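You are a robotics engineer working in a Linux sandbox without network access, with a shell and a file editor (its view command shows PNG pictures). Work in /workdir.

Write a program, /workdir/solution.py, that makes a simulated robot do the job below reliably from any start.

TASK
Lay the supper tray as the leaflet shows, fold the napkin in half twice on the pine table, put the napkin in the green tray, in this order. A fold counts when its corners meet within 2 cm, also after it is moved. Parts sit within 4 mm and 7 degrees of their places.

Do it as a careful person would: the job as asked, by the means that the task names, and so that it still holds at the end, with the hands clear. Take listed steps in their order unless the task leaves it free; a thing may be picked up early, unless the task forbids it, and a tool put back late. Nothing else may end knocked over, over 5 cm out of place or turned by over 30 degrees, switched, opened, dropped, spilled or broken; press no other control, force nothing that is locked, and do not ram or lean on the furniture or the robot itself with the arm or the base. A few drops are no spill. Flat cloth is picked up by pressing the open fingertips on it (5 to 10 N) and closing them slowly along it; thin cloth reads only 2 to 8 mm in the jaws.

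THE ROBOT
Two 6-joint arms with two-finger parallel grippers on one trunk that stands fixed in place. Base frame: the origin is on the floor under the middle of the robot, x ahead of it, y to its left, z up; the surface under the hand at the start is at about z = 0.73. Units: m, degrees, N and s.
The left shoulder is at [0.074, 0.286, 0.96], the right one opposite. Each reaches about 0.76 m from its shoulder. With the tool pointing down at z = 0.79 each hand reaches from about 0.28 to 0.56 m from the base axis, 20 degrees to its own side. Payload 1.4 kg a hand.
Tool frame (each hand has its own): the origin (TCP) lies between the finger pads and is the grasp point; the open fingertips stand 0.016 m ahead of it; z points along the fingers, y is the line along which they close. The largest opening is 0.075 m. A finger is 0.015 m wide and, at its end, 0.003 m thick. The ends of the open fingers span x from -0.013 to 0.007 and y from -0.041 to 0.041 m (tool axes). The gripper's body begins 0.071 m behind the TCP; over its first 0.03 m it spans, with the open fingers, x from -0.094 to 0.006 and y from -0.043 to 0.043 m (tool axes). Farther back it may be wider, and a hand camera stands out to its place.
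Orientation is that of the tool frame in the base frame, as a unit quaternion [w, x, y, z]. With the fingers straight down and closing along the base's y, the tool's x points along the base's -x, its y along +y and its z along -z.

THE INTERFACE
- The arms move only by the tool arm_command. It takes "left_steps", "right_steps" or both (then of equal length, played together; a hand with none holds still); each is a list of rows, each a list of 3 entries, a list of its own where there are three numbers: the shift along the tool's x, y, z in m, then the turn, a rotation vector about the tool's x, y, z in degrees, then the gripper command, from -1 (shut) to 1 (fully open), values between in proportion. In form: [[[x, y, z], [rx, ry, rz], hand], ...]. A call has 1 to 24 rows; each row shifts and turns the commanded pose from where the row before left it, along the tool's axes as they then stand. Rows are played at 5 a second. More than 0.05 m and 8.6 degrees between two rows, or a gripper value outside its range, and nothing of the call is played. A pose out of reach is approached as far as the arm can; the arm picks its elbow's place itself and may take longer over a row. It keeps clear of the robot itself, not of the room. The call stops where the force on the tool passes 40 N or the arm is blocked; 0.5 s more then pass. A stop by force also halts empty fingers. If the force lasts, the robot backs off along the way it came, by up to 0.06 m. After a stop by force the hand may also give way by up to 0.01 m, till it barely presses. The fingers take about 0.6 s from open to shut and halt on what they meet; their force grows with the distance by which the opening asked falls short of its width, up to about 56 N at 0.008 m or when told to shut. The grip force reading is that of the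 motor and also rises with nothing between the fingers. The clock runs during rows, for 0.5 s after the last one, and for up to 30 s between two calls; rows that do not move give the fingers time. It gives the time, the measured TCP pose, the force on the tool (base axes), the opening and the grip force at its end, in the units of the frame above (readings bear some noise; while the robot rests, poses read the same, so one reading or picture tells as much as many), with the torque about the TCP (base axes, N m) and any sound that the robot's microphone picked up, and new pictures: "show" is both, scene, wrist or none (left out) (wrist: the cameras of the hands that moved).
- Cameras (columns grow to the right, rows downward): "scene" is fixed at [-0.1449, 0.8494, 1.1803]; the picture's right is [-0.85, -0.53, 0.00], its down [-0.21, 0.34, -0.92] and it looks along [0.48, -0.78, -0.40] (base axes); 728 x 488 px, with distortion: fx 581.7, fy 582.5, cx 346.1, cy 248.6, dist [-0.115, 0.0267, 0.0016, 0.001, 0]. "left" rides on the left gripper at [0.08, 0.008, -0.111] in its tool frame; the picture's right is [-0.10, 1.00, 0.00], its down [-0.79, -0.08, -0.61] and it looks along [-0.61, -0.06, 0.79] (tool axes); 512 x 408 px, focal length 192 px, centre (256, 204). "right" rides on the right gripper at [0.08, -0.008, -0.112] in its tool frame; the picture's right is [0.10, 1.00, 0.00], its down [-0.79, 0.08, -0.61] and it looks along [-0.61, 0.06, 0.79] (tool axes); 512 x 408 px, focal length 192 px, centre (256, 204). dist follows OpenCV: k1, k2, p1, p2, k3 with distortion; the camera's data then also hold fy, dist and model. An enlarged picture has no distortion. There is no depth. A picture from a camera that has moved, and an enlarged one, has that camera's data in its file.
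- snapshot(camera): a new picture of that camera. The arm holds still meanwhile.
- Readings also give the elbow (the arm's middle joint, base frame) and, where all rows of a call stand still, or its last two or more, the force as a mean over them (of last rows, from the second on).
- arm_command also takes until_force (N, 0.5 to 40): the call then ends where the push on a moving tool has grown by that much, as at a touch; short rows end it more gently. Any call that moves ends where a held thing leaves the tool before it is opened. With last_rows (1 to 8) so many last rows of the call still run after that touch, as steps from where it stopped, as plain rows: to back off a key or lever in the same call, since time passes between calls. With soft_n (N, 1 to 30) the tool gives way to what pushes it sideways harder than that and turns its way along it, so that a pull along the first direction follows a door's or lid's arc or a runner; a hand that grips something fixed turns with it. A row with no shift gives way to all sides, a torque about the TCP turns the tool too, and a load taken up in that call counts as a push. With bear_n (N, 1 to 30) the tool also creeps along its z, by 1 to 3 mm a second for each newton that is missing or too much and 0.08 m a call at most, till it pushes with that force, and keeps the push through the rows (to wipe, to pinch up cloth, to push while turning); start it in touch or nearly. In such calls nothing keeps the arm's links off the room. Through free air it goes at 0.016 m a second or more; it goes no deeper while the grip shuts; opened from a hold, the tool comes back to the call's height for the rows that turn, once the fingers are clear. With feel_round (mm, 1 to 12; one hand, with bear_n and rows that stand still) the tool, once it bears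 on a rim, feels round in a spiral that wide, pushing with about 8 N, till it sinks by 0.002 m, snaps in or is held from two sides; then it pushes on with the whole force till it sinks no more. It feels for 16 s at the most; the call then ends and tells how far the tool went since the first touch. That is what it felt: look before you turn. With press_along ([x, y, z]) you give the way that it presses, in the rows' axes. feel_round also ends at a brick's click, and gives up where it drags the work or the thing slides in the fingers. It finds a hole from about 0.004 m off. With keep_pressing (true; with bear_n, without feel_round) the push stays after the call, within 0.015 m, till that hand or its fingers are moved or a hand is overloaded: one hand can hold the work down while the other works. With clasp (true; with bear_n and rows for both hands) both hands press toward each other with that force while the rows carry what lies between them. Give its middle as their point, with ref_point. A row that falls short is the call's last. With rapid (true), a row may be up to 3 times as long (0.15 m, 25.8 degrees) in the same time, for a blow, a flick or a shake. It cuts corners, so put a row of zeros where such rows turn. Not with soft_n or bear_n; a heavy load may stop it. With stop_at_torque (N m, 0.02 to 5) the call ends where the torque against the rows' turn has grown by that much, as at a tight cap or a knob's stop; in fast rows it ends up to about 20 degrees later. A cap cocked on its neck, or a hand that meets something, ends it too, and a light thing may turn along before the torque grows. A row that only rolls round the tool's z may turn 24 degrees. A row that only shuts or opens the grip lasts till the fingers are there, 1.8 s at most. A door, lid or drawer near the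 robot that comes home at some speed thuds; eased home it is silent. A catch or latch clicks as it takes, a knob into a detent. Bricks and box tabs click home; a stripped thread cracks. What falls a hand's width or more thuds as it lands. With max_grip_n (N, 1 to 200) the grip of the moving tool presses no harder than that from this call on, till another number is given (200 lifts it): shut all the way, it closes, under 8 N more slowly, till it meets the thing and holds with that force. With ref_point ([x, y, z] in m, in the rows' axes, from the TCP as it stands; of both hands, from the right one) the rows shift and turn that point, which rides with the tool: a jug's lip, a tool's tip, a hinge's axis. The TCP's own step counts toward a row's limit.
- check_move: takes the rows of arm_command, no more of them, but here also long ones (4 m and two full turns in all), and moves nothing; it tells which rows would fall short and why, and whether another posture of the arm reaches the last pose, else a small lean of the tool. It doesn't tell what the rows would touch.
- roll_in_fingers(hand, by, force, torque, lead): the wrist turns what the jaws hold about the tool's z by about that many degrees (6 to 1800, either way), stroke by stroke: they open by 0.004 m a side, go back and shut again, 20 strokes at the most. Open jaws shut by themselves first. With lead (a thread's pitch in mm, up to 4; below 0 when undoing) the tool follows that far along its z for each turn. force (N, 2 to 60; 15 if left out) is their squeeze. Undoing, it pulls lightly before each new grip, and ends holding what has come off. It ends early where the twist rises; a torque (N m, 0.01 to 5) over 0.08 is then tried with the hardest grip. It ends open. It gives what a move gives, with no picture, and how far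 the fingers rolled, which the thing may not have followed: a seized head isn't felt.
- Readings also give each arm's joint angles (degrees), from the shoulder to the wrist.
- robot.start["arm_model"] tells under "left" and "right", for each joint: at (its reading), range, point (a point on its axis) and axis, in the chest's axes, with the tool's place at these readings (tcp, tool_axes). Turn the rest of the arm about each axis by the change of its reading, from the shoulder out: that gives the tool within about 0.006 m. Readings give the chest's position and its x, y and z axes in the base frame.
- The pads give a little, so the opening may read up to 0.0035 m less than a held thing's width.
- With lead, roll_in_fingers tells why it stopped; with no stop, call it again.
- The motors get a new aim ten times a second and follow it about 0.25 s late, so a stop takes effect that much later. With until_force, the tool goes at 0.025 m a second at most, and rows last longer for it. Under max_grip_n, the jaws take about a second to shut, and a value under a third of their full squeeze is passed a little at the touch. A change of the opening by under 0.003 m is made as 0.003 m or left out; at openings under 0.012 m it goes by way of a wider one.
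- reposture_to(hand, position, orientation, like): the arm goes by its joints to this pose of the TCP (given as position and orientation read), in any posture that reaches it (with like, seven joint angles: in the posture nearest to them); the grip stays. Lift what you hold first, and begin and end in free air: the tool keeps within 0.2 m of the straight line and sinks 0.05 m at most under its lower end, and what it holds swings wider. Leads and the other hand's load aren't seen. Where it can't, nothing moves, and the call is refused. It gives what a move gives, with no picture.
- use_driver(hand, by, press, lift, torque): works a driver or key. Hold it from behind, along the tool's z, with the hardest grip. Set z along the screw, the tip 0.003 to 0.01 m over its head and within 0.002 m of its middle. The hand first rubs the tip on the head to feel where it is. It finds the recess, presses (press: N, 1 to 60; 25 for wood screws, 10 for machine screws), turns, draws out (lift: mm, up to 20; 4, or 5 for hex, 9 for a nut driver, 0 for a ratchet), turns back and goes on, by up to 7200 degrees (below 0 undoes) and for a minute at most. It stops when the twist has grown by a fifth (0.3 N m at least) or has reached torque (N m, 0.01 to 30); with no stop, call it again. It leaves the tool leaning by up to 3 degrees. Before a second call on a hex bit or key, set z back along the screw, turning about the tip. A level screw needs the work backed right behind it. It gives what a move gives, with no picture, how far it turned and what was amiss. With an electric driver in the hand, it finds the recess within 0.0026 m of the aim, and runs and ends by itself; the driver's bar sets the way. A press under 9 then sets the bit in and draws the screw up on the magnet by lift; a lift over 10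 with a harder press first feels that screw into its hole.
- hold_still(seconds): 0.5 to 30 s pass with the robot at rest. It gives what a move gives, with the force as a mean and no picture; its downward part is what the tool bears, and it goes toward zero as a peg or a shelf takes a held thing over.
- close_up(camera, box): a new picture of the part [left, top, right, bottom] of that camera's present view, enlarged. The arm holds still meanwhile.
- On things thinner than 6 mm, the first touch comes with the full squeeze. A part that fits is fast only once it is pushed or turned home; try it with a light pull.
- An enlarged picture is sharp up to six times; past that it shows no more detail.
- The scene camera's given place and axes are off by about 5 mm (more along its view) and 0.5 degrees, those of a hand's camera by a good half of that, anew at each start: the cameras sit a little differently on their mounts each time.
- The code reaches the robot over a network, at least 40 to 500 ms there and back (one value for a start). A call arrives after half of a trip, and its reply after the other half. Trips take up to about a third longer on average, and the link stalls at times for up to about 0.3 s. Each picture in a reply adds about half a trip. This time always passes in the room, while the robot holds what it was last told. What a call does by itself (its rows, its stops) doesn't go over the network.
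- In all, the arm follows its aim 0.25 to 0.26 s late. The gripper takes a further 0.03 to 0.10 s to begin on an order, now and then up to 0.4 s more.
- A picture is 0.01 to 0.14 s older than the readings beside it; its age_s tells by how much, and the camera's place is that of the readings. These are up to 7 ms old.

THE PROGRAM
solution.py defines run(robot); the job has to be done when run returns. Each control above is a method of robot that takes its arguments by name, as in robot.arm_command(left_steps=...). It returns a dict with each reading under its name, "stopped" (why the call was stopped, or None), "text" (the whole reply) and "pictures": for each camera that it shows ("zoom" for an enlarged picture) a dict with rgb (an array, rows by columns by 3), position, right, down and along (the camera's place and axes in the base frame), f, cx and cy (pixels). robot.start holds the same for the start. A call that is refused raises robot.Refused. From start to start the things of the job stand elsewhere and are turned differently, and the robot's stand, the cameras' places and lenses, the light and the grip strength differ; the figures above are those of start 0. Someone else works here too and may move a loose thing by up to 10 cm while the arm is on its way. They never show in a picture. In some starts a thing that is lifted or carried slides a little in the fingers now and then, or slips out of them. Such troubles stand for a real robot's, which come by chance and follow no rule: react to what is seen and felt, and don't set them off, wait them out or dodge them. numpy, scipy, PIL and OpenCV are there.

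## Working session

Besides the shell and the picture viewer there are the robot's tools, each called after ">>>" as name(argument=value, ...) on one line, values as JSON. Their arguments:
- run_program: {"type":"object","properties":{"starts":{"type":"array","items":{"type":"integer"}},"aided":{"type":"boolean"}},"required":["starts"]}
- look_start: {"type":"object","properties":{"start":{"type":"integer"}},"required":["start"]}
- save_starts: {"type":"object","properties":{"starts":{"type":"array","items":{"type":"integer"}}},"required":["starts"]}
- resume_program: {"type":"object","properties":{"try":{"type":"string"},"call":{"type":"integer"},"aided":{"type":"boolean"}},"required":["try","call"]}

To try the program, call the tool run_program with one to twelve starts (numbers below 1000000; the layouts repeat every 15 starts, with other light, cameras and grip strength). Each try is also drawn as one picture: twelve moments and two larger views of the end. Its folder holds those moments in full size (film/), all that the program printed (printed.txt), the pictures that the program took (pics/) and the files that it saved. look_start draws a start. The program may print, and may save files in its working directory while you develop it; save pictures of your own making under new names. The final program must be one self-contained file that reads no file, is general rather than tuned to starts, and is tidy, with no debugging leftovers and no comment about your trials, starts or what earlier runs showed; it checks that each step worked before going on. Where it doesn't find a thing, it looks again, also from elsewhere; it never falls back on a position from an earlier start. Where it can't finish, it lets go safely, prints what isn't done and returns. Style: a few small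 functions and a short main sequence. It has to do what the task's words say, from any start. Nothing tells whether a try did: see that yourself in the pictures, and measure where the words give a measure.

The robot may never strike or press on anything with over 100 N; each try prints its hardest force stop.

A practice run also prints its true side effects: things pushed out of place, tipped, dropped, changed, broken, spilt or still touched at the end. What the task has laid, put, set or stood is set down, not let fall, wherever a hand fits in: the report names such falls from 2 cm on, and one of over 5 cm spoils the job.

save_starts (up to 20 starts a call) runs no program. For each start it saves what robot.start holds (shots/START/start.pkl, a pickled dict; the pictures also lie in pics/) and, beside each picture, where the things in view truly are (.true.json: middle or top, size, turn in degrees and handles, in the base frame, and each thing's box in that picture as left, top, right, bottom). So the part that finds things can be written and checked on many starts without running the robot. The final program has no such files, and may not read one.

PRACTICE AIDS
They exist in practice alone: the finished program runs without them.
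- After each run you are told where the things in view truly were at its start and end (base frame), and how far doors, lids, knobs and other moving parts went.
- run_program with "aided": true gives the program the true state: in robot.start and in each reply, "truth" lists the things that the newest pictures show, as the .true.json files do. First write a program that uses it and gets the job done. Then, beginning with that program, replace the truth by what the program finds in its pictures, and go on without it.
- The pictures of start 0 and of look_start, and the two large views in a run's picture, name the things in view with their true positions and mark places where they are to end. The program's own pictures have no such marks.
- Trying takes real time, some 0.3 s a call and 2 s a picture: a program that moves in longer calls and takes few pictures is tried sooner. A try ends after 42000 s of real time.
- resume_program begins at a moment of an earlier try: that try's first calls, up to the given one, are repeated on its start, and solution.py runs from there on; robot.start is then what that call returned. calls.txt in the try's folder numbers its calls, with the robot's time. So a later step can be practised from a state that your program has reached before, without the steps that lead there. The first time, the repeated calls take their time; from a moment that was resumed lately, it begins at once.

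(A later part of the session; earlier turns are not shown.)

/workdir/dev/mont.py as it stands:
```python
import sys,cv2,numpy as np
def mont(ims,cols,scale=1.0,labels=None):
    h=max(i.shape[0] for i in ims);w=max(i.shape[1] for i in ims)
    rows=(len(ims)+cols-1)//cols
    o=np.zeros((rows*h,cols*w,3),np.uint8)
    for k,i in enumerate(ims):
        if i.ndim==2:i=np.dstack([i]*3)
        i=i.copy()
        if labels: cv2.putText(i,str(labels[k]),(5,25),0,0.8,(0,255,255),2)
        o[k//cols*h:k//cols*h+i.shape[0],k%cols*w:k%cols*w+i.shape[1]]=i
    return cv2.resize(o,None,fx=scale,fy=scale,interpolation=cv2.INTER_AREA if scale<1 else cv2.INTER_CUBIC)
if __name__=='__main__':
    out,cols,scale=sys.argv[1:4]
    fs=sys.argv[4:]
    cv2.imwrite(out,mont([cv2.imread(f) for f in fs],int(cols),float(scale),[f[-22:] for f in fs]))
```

```bash
cd /workdir; cat src/c_seeing.py; cat dev/lay.py dev/e24.py; cat dev/off.py dev/tips.py dev/show2.py
```

```text
# ---------------------------------------------------------------- seeing

class Arm:
    """One arm with the estimate of its errors."""

    # Joint offsets, shift of the base, shift of the tool, shift and turn of the camera.
    SIGMA = np.r_[np.radians([0.5, 1, 1, 4, 3, 4]), [0.02] * 3, [0.006] * 3, [0.003] * 3, [0.005] * 3]
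    # What those leave unexplained; it changes as the joints move.
    SLACK = np.array([0.0012] * 3 + [0.004] * 3)

    def __init__(self, robot, hand, estimate):
        start = robot.start
        self.robot, self.hand, self.estimate, self.slack = robot, hand, estimate, hand + " slack"
        self.chain = Chain(start["arm_model"][hand], np.array(start["chest position"]))
        self.joints, self.side = self.chain.home, 1 if hand == "left" else -1
        estimate.reset(hand, 0.0, self.SIGMA)
        estimate.reset(self.slack, 0.0, self.SLACK)
        self.read(start)
        self.aim, self.asked, self.load = self.reading, self.opening, 0.0
        self.mount = np.linalg.inv(self.reading) @ camera_reading(start["pictures"][hand])
        self.gains = colour_gains(start["pictures"][hand]["rgb"])
        self.anchor()

    def anchor(self):
        """Take in that the fingertips lie within some millimetres of their reading."""
        def residuals(mean):
            return (self.tool(mean=mean) - self.reading)[:3, 3] / 0.007
        self.estimate.update(residuals, [self.hand], 9)

    def read(self, reply):
        w, x, y, z = reply[self.hand + "_orientation"]
        self.opening = reply[self.hand + "_opening"]
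        self.force = np.array(reply.get(self.hand + "_mean force", reply[self.hand + "_force"]))
        self.follow(pose(reply[self.hand + "_position"], Rotation.from_quat([x, y, z, w]).as_matrix()))

    def follow(self, reading):
        joints = self.chain.inverse(reading, self.joints)[0]
        kept = np.exp(-np.linalg.norm(joints - self.joints))
        self.estimate.fade(self.slack, kept, self.SLACK * np.sqrt(1 - kept ** 2))
        self.reading, self.joints = reading, joints

    def tool(self, joints=None, mean=None):
        errors, slack = self.estimate.get(self.hand, mean), self.estimate.get(self.slack, mean)
        frame = self.chain.forward((self.joints if joints is None else joints) + errors[:6])[0]
        return pose(apply(frame, errors[9:12]) + errors[6:9] + slack[:3], turn(slack[3:]) @ frame[:3, :3])

    def camera_in_tool(self, mean=None):
        errors = self.estimate.get(self.hand, mean)
        return pose(self.mount[:3, 3] + errors[12:15], turn(errors[15:]) @ self.mount[:3, :3])

    def joints_for(self, target):
        """The joint readings at which the tool truly has this pose, and the distance left over."""
        errors, slack = self.estimate.get(self.hand), self.estimate.get(self.slack)
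        rotation = turn(-slack[3:]) @ target[:3, :3]
        position = target[:3, 3] - slack[:3] - errors[6:9] - rotation @ errors[9:12]
        joints, miss = self.chain.inverse(pose(position, rotation), self.chain.home)
        return joints - errors[:6], miss

    def reading_for(self, target):
        joints = self.joints_for(target)[0]
        return self.chain.forward(joints)[0] @ np.linalg.inv(self.tool(joints)) @ target

    def bend(self, joints):
        """The elbow's angle, less a margin where the wrist truly lies farther out than it reads."""
        shift = np.r_[self.estimate.get(self.hand)[6:9], 0, 0, 0]
        return joints[2] + 0.75 * min(0, np.linalg.pinv(self.chain.forward(joints)[1])[2] @ shift)

    def room(self, target):
        """Degrees left to the nearest joint limit, or to a stretched elbow; below 0 out of reach."""
        joints, miss = self.joints_for(target)
        if miss > 1e-3:
            return -90.0
        low, high = self.chain.limits.T
        return np.degrees(min(*(joints - low), *(high - joints), 2 * (self.bend(joints) - STRETCHED)))

    def drawn_in(self, reading):
        """This reading, or one nearer to the shoulder if it would stretch the elbow."""
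        for _ in range(20):
            if self.bend(self.chain.inverse(reading, self.joints)[0]) > STRETCHED - 0.02:
                break
            reading = shifted(reading, 0.004 * unit((self.chain.points[0] - reading[:3, 3]) * (1, 1, 0)))
        return reading


def camera_reading(picture):
    axes = np.c_[picture["right"], picture["down"], picture["along"]]
    return pose(picture["position"], turn(turn_of(axes)))


def hues(rgb):
    """How far each pixel tends to yellow rather than blue, and to red rather than green."""
    r, g, b = np.moveaxis(np.log(rgb + 6), -1, 0)
    return g - b, r - 1.45 * g + 0.45 * b


def colour_gains(rgb):
    """The gains that take a camera's colour cast and dimness out of a picture of the pine table."""
    rgb, gains = cv2.blur(np.float32(rgb), (3, 3)), np.ones(3)
    for _ in range(3):
        warm, tint = hues(rgb * gains)
        woody = (rgb[..., 0] > 45) & (rgb[..., 0] < 250) & (np.abs(tint - PINE_TINT) < 0.17) & (warm > 0.25)
        if woody.mean() > 0.02:
            excess = np.median(warm[woody]) - PINE_WARMTH
            gains *= np.exp([PINE_TINT - np.median(tint[woody]) - 0.45 * excess, 0, excess])
            gains *= max(1, PINE_LIGHT / np.median(rgb[woody, 1])) / gains[1]
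    return np.float32(gains)


class View:
    """A picture from a hand's camera. It is to be used before that hand moves on."""

    def __init__(self, arm, picture):
        arm.follow(camera_reading(picture) @ np.linalg.inv(arm.mount))
        self.arm, self.f, self.centre = arm, picture["f"], np.array([picture["cx"], picture["cy"]]) - 0.5
        self.rgb = cv2.GaussianBlur(picture["rgb"] * arm.gains, (0, 0), 0.7)

    def camera(self, mean=None):
        return self.arm.tool(mean=mean) @ self.arm.camera_in_tool(mean)

    def pixels(self, points, camera=None):
        local = apply(np.linalg.inv(self.camera() if camera is None else camera), points)
        return self.f * local[..., :2] / np.maximum(local[..., 2:], 1e-3) + self.centre

    def on_plane(self, pixels, z):
        camera = self.camera()
        rays = np.c_[(pixels - self.centre) / self.f, np.ones(len(pixels))] @ camera[:3, :3].T
        return camera[:3, 3] + rays * (z - camera[2, 3]) / np.minimum(rays[:, 2:], -1e-3)

    def open_pixels(self):
        """1 where the hand's own gripper doesn't hide the room."""
        mask = np.ones(self.rgb.shape[:2], np.float32)
        for piece in gripper_pieces(self.arm.opening):
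            outline = cv2.convexHull(np.int32(self.pixels(piece, self.arm.camera_in_tool()).round()))
            cv2.fillConvexPoly(mask, outline, 0)
            cv2.polylines(mask, [outline], True, 0, int(self.f / 50))
        return mask

    def colours(self):
        """Masks of the colours that tell the things apart."""
        warm, tint = hues(self.rgb)
        lit = self.rgb.max(axis=2) > 30
        woody = lit & (np.abs(tint) < 0.13) & (warm > 0.25)
        wood = np.median(warm[woody]) if woody.mean() > 0.05 else PINE_WARMTH
        blue = ndimage.binary_opening(lit & (warm < wood - 0.52) & (tint < -0.16))
        return {
            "red": lit & (tint > 0.25),
            "brown": (tint > 0.14) & (warm > 0.1),
            "green": lit & (tint < -0.16) & (warm > -0.04),
            "blue": blue,
            "cloth": lit & (warm < wood - 0.45) & (self.rgb[..., 2] > 1.18 * self.rgb[..., 0]),
            "navy": (warm < wood - 0.48) & ~ndimage.binary_dilation(blue, iterations=4),
            "wood": woody & (warm > wood - 0.14),
            "white": (np.abs(tint) < 0.1) & (warm > -0.1) & (warm < wood - 0.2) & (self.rgb[..., 1] > 70),
        }


def sample(image, pixels):
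    pixels = np.float32(np.clip(pixels, -9999, 9999))
    return cv2.remap(np.float32(image), pixels[..., 0], pixels[..., 1], cv2.INTER_LINEAR)


def find_edge(view, edge, camera, reach, clear):
    """Search across an edge for its step in colour: its points in view, their pixels, normals, success.

    The camera's pose is given in the frame of the thing.
    """
    points, directions, shown = edge.seen_from(camera)
    pixels, rows = view.pixels(points, camera), np.arange(len(points))
    along = unit(view.pixels(points + 1e-4 * directions, camera) - pixels)
    normals = along[:, ::-1] * [-1, 1]
    scale = view.f / np.linalg.norm(points - camera[:3, 3], axis=1)
    offsets = np.outer(np.maximum(reach * scale, 2.5), np.linspace(-1.25, 1.25, 51))
    lines = pixels[:, None] + offsets[..., None] * normals[:, None]
    profile = np.mean([sample(view.rgb, lines + aside * along[:, None]) for aside in (-1.5, 0, 1.5)], axis=0)
    spacing = np.median(offsets[:, 1] - offsets[:, 0])
    blur = max(1.0, 0.8 / spacing)
    drop = -ndimage.gaussian_filter1d(CONTRAST[edge.colour](*np.moveaxis(profile, -1, 0)), blur, order=1)
    drop *= 2.5 * blur / (profile.mean(axis=(1, 2))[:, None] + 20)
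    merit = drop * np.exp(-np.linspace(-1, 1, 51) ** 2)
    peaks = (merit == ndimage.maximum_filter1d(merit, 5)) & (drop > 0.04)
    best = 5 + np.argmax((merit * peaks)[:, 5:-5], axis=1)
    found = peaks[rows, best]
    free = sample(clear, lines) > 0.99
    seen = free[:, 20:31].all(axis=1) & shown
    found &= free[rows, best - 4] & free[rows, best + 4]
    return [a[seen] for a in (points, lines[rows, best], normals / np.hypot(1, 0.0008 * scale)[:, None], found)]


def unhidden(view, name):
    """1 where neither the gripper nor a vessel hides this thing."""
    estimate, clear = view.arm.estimate, view.open_pixels()

    def distance(thing):
        return np.linalg.norm(estimate.get(thing)[:2] - view.camera()[:2, 3])

    for other in VESSELS.keys() & estimate.slots.keys() - {name}:
        outline = view.pixels(apply(estimate.where(other), BODIES[other]))
        if np.abs(outline).max() < 1e4 and (name not in VESSELS or distance(other) < distance(name) + 0.03):
            cv2.fillConvexPoly(clear, cv2.convexHull(np.int32(outline)), 0)
    return clear


def fit(view, name, reach=0.005, least=0.55, mean=None, edges=None):
    """Lay a thing's edges on the picture; if enough of them match, update its pose and the arm's errors."""
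    estimate, clear = view.arm.estimate, unhidden(view, name)
    mean = estimate.mean if mean is None else mean

    def residuals(values):
        expected = view.pixels(apply(estimate.where(name, values), points[found]), view.camera(values))
        return np.sum((expected - pixels[found]) * normals[found], axis=1)

    for width in [*np.geomspace(reach, 0.0015, 2 + int(reach / 0.004)), 0.0015]:
        camera = np.linalg.inv(estimate.where(name, mean)) @ view.camera(mean)
        parts = [find_edge(view, edge, camera, width, clear) for edge in edges or EDGES[name]]
        points, pixels, normals, found = map(np.concatenate, zip(*parts))
        if found.sum() < 12:
            return False
        mean, cov = estimate.solve(residuals, [view.arm.hand, view.arm.slack, name], mean, max(0.8, width / 0.003))
    matched = np.sum(np.abs(residuals(mean)) < 1.0)
    TRACE("fit", view, name, mean, points, pixels, found, matched, residuals(mean))  # DEV
    if matched < max(12, least * len(found)):
        return False
    estimate.mean, estimate.cov = mean, cov
    return True


def fit_fingers(view):
    """Correct the camera's place on the hand by where the ends of the open fingers show."""
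    arm = view.arm
    ends = [(FINGER_END + [0, arm.opening / 2, 0]) * [1, side, 1] for side in (1, -1)]
    slopes = np.gradient(cv2.GaussianBlur(np.log(view.rgb + 10), (0, 0), view.f / 400), axis=(1, 0))
    shifts = np.array(list(itertools.product(np.linspace(-0.07, 0.07, 85) * view.f, repeat=2)))
    seen = []
    for end in ends:
        corners = view.pixels(end, arm.camera_in_tool())
        outline = np.concatenate([np.linspace(a, b, count, endpoint=False)
                                  for a, b, count in zip(corners, corners[1:], (24, 4, 12, 12))])
        along, lines = unit(np.diff(outline, axis=0)), outline[:-1] + shifts[:, None]
        step = sample(slopes[0], lines) * along[:, 1:] - sample(slopes[1], lines) * along[:, :1]
        seen.append(corners[2] + shifts[np.sqrt(np.linalg.norm(step, axis=2)).sum(axis=1).argmax()])

    def residuals(mean):
        expected = view.pixels([end[2] for end in ends], arm.camera_in_tool(mean))
        return np.ravel(expected - seen) / (0.003 * view.f)

    arm.estimate.update(residuals, [arm.hand], 6)
    TRACE("fingers", np.round(residuals(arm.estimate.mean), 1))  # DEV


# The table seen from above, as a grid of cells.
CELL = 0.002
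GRID = np.stack(np.meshgrid(np.arange(0.1, 0.9, CELL), np.arange(-0.7, 0.6, CELL), indexing="ij"), axis=-1)


def from_above(view, z=TABLE):
    """The colour masks laid on the level plane at z; under "seen", where the view reaches."""
    pixels = view.pixels(np.dstack([GRID, np.full(GRID.shape[:2], z)]))
    seen = sample(view.open_pixels(), pixels) > 0.99
    masks = {name: seen & (sample(mask, pixels) > 0.5) for name, mask in view.colours().items()}
    masks["cloth"] &= sample(cv2.erode(unhidden(view, "napkin"), None), pixels) > 0.99
    return {"seen": seen, "rgb": sample(view.rgb, pixels), **masks}


def stencil(outlines, yaw, margin):
    """Grid masks of some convex outlines turned by yaw, and of a band round them."""
    size = int((np.linalg.norm(np.concatenate(outlines), axis=1).max() + margin) / CELL) + 2
    inside = np.zeros((2 * size + 1, 2 * size + 1), np.uint8)
    for outline in outlines:
        cells = outline[:, :2] @ flat_pose(0, 0, 0, yaw)[:2, :2].T / CELL + size
        cv2.fillConvexPoly(inside, np.int32(cells[:, ::-1].round()), 1)
    distance = cv2.distanceTransform(1 - inside, cv2.DIST_L2, 3) * CELL
    return np.float32(inside), np.float32((distance > 0.4 * margin) & (distance < margin))


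def best_match(mask, around, seen, outlines, yaws=(0,), margin=0.02):
    """Where the outlines are filled by one mask and surrounded by the other: (score, x, y, yaw)."""
    def share(image, kernel):
        total, visible = (cv2.filter2D(np.float32(a), -1, kernel, borderType=cv2.BORDER_CONSTANT)
                          for a in (image & seen, seen))
        return total / np.maximum(visible, 0.6 * kernel.sum())

    matches = []
    for yaw in yaws:
        inside, band = stencil(outlines, yaw, margin)
        score = share(mask, inside) * share(around, band)
        score = cv2.GaussianBlur(score, (0, 0), 2)
        cell = np.unravel_index(score.argmax(), score.shape)
        matches.append((score[cell], *GRID[cell], yaw))
    return max(matches)


LAY=A([(.33,-.28,.49,.31),(.28,-.28,.29,.30),(.33,-.34,.37,.23),(.28,-.28,.36,.33),(.38,-.34,.42,.27),(.38,-.28,.41,.30),(.33,-.34,.44,.25),(.38,-.28,.48,.30),(.28,-.28,.35,.32),(.38,-.28,.45,.30),(.38,-.39,.41,.20),(.28,-.28,.30,.33),(.28,-.39,.41,.20),(.28,-.28,.35,.32),(.33,-.39,.37,.21)])
NAP=A([(.53,.02),(.42,.04),(.46,0),(.42,.04),(.57,0),(.56,.02),(.48,-.03),(.51,.04),(.49,.02),(.54,.05),(.52,-.04),(.45,.05),(.46,-.04),(.45,.03),(.52,-.05)])
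def layout(r):
    T=r.T; return int(np.linalg.norm(np.c_[LAY,NAP]-[*T['supper tray']['centre'][:2],*T['green tray']['centre'][:2],*T['napkin']['centre'][:2]],axis=1).argmin())
V={}

_side_of = side_of
def side_of(view, frame):
    near, far, edge = _side_of(view, frame)
    if V.get('reject') and view.arm.hand == 'left' and view.arm.asked < 0.001:
        V['reject'] = False; print('   NOTE forced reject'); far -= 0.02
    return near, far, edge
def main(r):
    V['reject'] = layout(r) % 2 == 1
    _run(r)
"""offline helpers: exec the sources, draw fits"""
import glob,pickle,sys,time,json
from mont import mont
SHOWN=[];VERB=[True]
def TRACE(kind,*a):
    if kind=='fit':
        view,name,mean,points,pixels,found,matched,res=a
        TRACE.last=(name,len(found),int(found.sum()),int(matched),round(float(np.median(abs(res))),2))
        if VERB[0]: print('   fit',*TRACE.last)
        if not hasattr(view,'im'): view.im=cv2.resize(np.uint8(np.clip(view.rgb[...,::-1],0,255)),None,fx=2,fy=2,interpolation=cv2.INTER_CUBIC); SHOWN.append(view.im)
        u=view.pixels(apply(view.arm.estimate.where(name,mean),points),view.camera(mean))
        for p,q,f in zip(u,pixels,found):
            cv2.circle(view.im,tuple(np.int32(p*2+1).tolist()),2 if view.f<250 else 5,(255,255,0) if f else (255,0,255),-1)
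            if f: cv2.circle(view.im,tuple(np.int32(q*2+1).tolist()),1,(0,0,255),-1)
    elif VERB[0]: print('  ',kind,*a)
for f in sorted(glob.glob('/workdir/src/*.py')): exec(compile(open(f).read(),f,'exec'))
np.set_printoptions(linewidth=200,suppress=True,precision=4)
A=np.array
def load(run):
    log=pickle.load(open('/workdir/runs/'+run+'/log.pkl','rb'))
    for l in log:
        for p in (l[2].get('pictures') or {}).values():
            if p['rgb'].ndim==1: p['rgb']=cv2.imdecode(p['rgb'],1)
    return log
def arm_str(a):
    e=a.estimate.get(a.hand); return ' '.join(str(np.round(v,1)) for v in(np.degrees(e[:6]),e[6:9]*1e3,e[9:12]*1e3,e[12:15]*1e3,np.degrees(e[15:])))
class Replay:
    class Refused(Exception): pass
    def __init__(s,log): s.log=log; s.i=0; s.start=log[0][2]
    def __getattr__(s,n):
        def f(**k):
            s.i+=1; assert s.log[s.i][0]==n,(s.i,n,s.log[s.i][0]); return s.log[s.i][2]
        return f
def at_call(log,i):
    """arms in the state before call i, then having read its reply"""
    e,st,extra=pickle.loads(log[i][3]); est=Estimate(); r=Replay(log); r.i=i; arms={h:Arm(r,h,est) for h in HANDS}; est.__dict__.update(e)
    for a,d in zip(arms.values(),st):
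        a.__dict__.update(d)
        if a.hand+'_position' in log[i][2]: a.read(log[i][2])
    return arms
def view_at(log,i,h=None):
    arms=at_call(log,i); h=log[i][1].get('camera',h); P=log[i][2]['pictures']
    return View(arms[h],P.get('zoom') or P[h])
def truth_at(log,i):
    T={}
    for l in log[:i+1]:
        st=[t for t in l[2].get('truth') or [] if t['name']=='long chopstick']
        if st: T['sticks']=st
        for t in l[2].get('truth') or []: T[t['name']]=t
    return T
"""tips.py RUNGLOB marker offsets cols [box]: crops of the k-th last 'tips' close-ups before each marker line"""
import sys,glob,re,pickle,cv2
from mont import mont
ims=[];lab=[]
box=eval(sys.argv[5]) if len(sys.argv)>5 else (.2,.2,.85,.8)
for g in sys.argv[1].split(','):
  for d in sorted(glob.glob('/workdir/runs/'+g.replace('_','_start'))):
    txt=open(d+'/out.txt').read(); log=None
    for m in re.finditer(sys.argv[2],txt):
        log=log or pickle.load(open(d+'/log.pkl','rb'))
        cs=[int(c) for c in re.findall(r'^#(\d+) close_up',txt[:m.start()],re.M)]
        h=re.findall(r'HELD (.*)',txt[:m.start()])[-1]
        for k in eval(sys.argv[3]+','):
            im=cv2.imdecode(log[cs[-k]][2]['pictures']['zoom']['rgb'],1)[...,::-1]; H,W=im.shape[:2]
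            im=im[int(box[1]*H):int(box[3]*H),int(box[0]*W):int(box[2]*W)]; f=(1900//int(sys.argv[4]))/im.shape[1]
            ims.append(cv2.resize(im,None,fx=f,fy=f,interpolation=cv2.INTER_AREA)); lab.append('%s:%d %s'%(d.split('start')[-1],cs[-k],h))
cv2.imwrite('/workdir/dev/m1.jpg',mont(ims,int(sys.argv[4]),1,lab))
import sys,pickle,cv2
from mont import mont
# show2.py cols scale run:i,j,a-b[cam] ...
ims=[];lab=[]
for a in sys.argv[3:]:
    run,idx=a.split(':'); log=pickle.load(open('/workdir/runs/'+run.replace('_','_start')+'/log.pkl','rb'))
    for t in idx.split(','):
        cam=t[-1] if t[-1].isalpha() else ''; t=t.rstrip('lrs'); lo,hi=(t.split('-')*2)[:2]
        for i in range(int(lo),min(int(hi)+1,len(log))):
            for c,p in (log[i][2].get('pictures') or {}).items():
                c=log[i][1].get('camera',c)
                if cam and c[0]!=cam: continue
                im=p['rgb']; im=(cv2.imdecode(im,1) if im.ndim==1 else im)[...,::-1]
                f=min(512/im.shape[1],408/im.shape[0])
                if f<1: im=cv2.resize(im,None,fx=f,fy=f,interpolation=cv2.INTER_AREA)
                ims.append(im);lab.append(f'{run.split("_")[1]}:{i}{c[0]}')
cv2.imwrite('/workdir/dev/m1.jpg',mont(ims,int(sys.argv[1]),float(sys.argv[2]),lab))
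```

```bash
cd /workdir; ls runs/038_start204; grep -n "relish\|Trying\|Not done" runs/038_start204/out.txt | head -80
```

```text
calls.txt
film
film.png
log.pkl
out.txt
pics
printed.txt
solution.py
53:   spot relish dish 0.7 0.63 [ 0.698 -0.304]
55:   fit r relish dish 48 48 48 0.16 arm [ 0.5 -0.1 -0.3] [ 0.   0.1 -0. ] at [ 0.6947 -0.3034  0.7301] [ 0.2 -0.2 -0. ]
115:   off relish dish [278.4  -5.3  -4.9] 0.2
117:   plan relish dish 2.78 tilt 40 spins -15 75
122:Trying the relish dish again: the relish dish is no longer there
127:   spot relish dish 0.66 0.65 [ 0.746 -0.244]
129:   fit r relish dish 48 48 47 0.17 arm [-0.1 -0.  -1.6] [-0.1  0.2  0. ] at [ 0.7401 -0.2427  0.7302] [ 0.2 -0.3 -0. ]
130:   off relish dish [323.7  55.8  -4.8] 0.4
132:   plan relish dish 2.98 tilt 50 spins 0 60
137:   fit r relish dish 48 37 37 0.08 arm [-0.6 -0.1 -1. ] [-0.  0.  0.] at [ 0.7391 -0.24    0.7303] [ 0.1 -0.2 -0. ]
141:   fit r relish dish 48 31 31 0.1 arm [ 0.2 -0.   0.3] [0. 0. 0.] at [ 0.7389 -0.2401  0.7302] [-0.  -0.2 -0. ]
142:   fit r relish dish 48 31 31 0.1 arm [ 0.2 -0.   0.3] [0. 0. 0.] at [ 0.7389 -0.2401  0.7302] [-0.  -0.2 -0. ]
143:Trying the relish dish again: the relish dish is no longer there
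148:   spot relish dish 0.7 0.65 [ 0.742 -0.242]
150:   fit r relish dish 48 48 48 0.1 arm [ 0.1 -0.1 -0.8] [-0.1  0.1  0. ] at [ 0.7396 -0.24    0.7301] [ 0.3 -0.2  0. ]
151:   off relish dish [323.2  58.6  -4.9] 0.4
153:   plan relish dish 2.99 tilt 50 spins 0 60
158:   fit r relish dish 48 39 38 0.09 arm [-0.  -0.  -0.1] [-0.  0.  0.] at [ 0.7389 -0.241   0.7302] [ 0.1 -0.2 -0. ]
162:   fit r relish dish 48 33 32 0.09 arm [0.1 0.  0.1] [0. 0. 0.] at [ 0.7396 -0.243   0.7301] [-0.  -0.3 -0. ]
163:   fit r relish dish 48 33 32 0.11 arm [0.  0.  0.1] [0. 0. 0.] at [ 0.7396 -0.243   0.7301] [-0.  -0.3 -0. ]
164:Trying the relish dish again: the relish dish is no longer there
169:   spot relish dish 0.7 0.66 [ 0.74  -0.242]
171:   fit r relish dish 48 48 48 0.09 arm [ 0.1  0.  -0.4] [-0.   0.1  0. ] at [ 0.7388 -0.2424  0.7301] [ 0.3 -0.1 -0. ]
172:   off relish dish [322.3  56.   -4.9] 0.3
174:   plan relish dish 2.96 tilt 50 spins 0 60
179:   fit r relish dish 48 39 38 0.07 arm [-0.2 -0.  -0.6] [-0.  0.  0.] at [ 0.7394 -0.2424  0.7302] [ 0.1 -0.3 -0. ]
183:   fit r relish dish 48 34 34 0.1 arm [0.1 0.  0.4] [0.  0.1 0. ] at [ 0.7388 -0.2435  0.73  ] [-0.  -0.3 -0. ]
184:   fit r relish dish 48 34 34 0.1 arm [0.1 0.  0.4] [0.  0.1 0. ] at [ 0.7388 -0.2435  0.73  ] [-0.  -0.3 -0. ]
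185:Trying the relish dish again: the relish dish is no longer there
190:   spot relish dish 0.7 0.66 [ 0.74  -0.242]
192:   fit r relish dish 48 48 48 0.09 arm [ 0.1 -0.  -0.7] [-0.   0.1  0. ] at [ 0.7394 -0.2414  0.7301] [ 0.2 -0.2 -0. ]
193:   off relish dish [322.9  57.   -4.9] 0.3
195:   plan relish dish 2.98 tilt 50 spins 0 60
200:   fit r relish dish 48 43 42 0.08 arm [-0.  -0.  -0.1] [-0.   0.1  0. ] at [ 0.7389 -0.241   0.7302] [ 0.1 -0.3 -0. ]
204:   fit r relish dish 48 32 32 0.09 arm [ 0.1 -0.   0.3] [0. 0. 0.] at [ 0.7386 -0.2407  0.73  ] [-0.  -0.3 -0. ]
205:   fit r relish dish 48 32 32 0.09 arm [ 0.1 -0.   0.3] [0. 0. 0.] at [ 0.7386 -0.2407  0.73  ] [-0.  -0.3 -0. ]
206:Trying the relish dish again: the relish dish is no longer there
211:   spot relish dish 0.71 0.66 [ 0.738 -0.242]
213:   fit r relish dish 48 48 48 0.09 arm [ 0.1 -0.  -0.6] [-0.   0.1  0. ] at [ 0.7392 -0.2417  0.7301] [ 0.2 -0.2 -0. ]
214:   off relish dish [322.8  56.7  -4.9] 0.3
216:   plan relish dish 2.97 tilt 50 spins 0 60
221:   fit r relish dish 48 41 40 0.08 arm [ 0.  -0.   0.1] [-0.  0.  0.] at [ 0.7389 -0.2418  0.7301] [ 0.1 -0.2 -0. ]
225:   fit r relish dish 48 32 32 0.09 arm [0.  0.  0.1] [0. 0. 0.] at [ 0.7395 -0.2423  0.7301] [-0.1 -0.2 -0. ]
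226:   fit r relish dish 48 32 32 0.09 arm [0.  0.  0.1] [ 0.  0. -0.] at [ 0.7396 -0.2423  0.7301] [-0.1 -0.2 -0. ]
227:Trying the relish dish again: the relish dish is no longer there
232:   spot relish dish 0.73 0.65 [ 0.738 -0.24 ]
234:   fit r relish dish 48 48 48 0.09 arm [ 0.   0.  -0.6] [-0.   0.1  0. ] at [ 0.7394 -0.2405  0.7301] [ 0.3 -0.2 -0. ]
235:   off relish dish [323.   57.8  -4.9] 0.3
237:   plan relish dish 2.98 tilt 50 spins 0 60
242:   fit r relish dish 48 40 38 0.08 arm [ 0.  0. -0.] [-0.  0.  0.] at [ 0.7392 -0.2422  0.7301] [ 0.1 -0.2 -0. ]
246:   fit r relish dish 48 31 31 0.08 arm [0.1 0.  0.3] [0. 0. 0.] at [ 0.7387 -0.243   0.73  ] [-0.  -0.2 -0. ]
247:   fit r relish dish 48 31 31 0.09 arm [0.1 0.  0.4] [0. 0. 0.] at [ 0.7388 -0.243   0.73  ] [-0.  -0.3 -0. ]
248:Trying the relish dish again: the relish dish is no longer there
250:Not done: laying the tray, the first fold, the second fold, putting the napkin in the green tray (the relish dish is not in its place)
```

```bash
cd /workdir; sed -n 126,146p runs/038_start204/out.txt; cd dev; python3 show2.py 3 1.2 038_204:73-82
```

```text
#54 snapshot {'camera': 'right'}
   spot relish dish 0.66 0.65 [ 0.746 -0.244]
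#55 close_up {'camera': 'right', 'box': [257, 124, 321, 188]}
   fit r relish dish 48 48 47 0.17 arm [-0.1 -0.  -1.6] [-0.1  0.2  0. ] at [ 0.7401 -0.2427  0.7302] [ 0.2 -0.3 -0. ]
   off relish dish [323.7  55.8  -4.8] 0.4
#56 t=84.4   r2 [ 0.606 -0.296  0.905] F[1.5, -0.1, -0.8] o=75.1 g=0
   plan relish dish 2.98 tilt 50 spins 0 60
   way 0 0.5 0.0 0.012
#60 t=89.0   r9 [ 0.733 -0.244  0.815] F[-0.4, -0.8, 0.1] o=75.1 g=0
#61 snapshot {'camera': 'right'}
#62 close_up {'camera': 'right', 'box': [198, 48, 327, 144]}
   fit r relish dish 48 37 37 0.08 arm [-0.6 -0.1 -1. ] [-0.  0.  0.] at [ 0.7391 -0.24    0.7303] [ 0.1 -0.2 -0. ]
#63 t=91.2   r4 [ 0.736 -0.241  0.785] F[-5.7, -1.0, 0.6] o=75.1 g=0
   steer [ 0.1 -0.4 -3.5]
#64 close_up {'camera': 'right', 'box': [193, 101, 325, 176]}
   fit r relish dish 48 31 31 0.1 arm [ 0.2 -0.   0.3] [0. 0. 0.] at [ 0.7389 -0.2401  0.7302] [-0.  -0.2 -0. ]
   fit r relish dish 48 31 31 0.1 arm [ 0.2 -0.   0.3] [0. 0. 0.] at [ 0.7389 -0.2401  0.7302] [-0.  -0.2 -0. ]
Trying the relish dish again: the relish dish is no longer there
#65 t=93.4   r6 [ 0.738 -0.239  0.84 ] F[4.2, 0.8, -0.3] o=75.1 g=0
   way 0 0.5 0.0 0.012
#67 t=95.8   r7 [ 0.635 -0.242  0.904] F[5.5, 1.0, 0.7] o=75.1 g=0
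```

```bash
cd /workdir/dev; python3 show2.py 2 1.5 038_204:55,61,62,64
```

```text
(no output)
```

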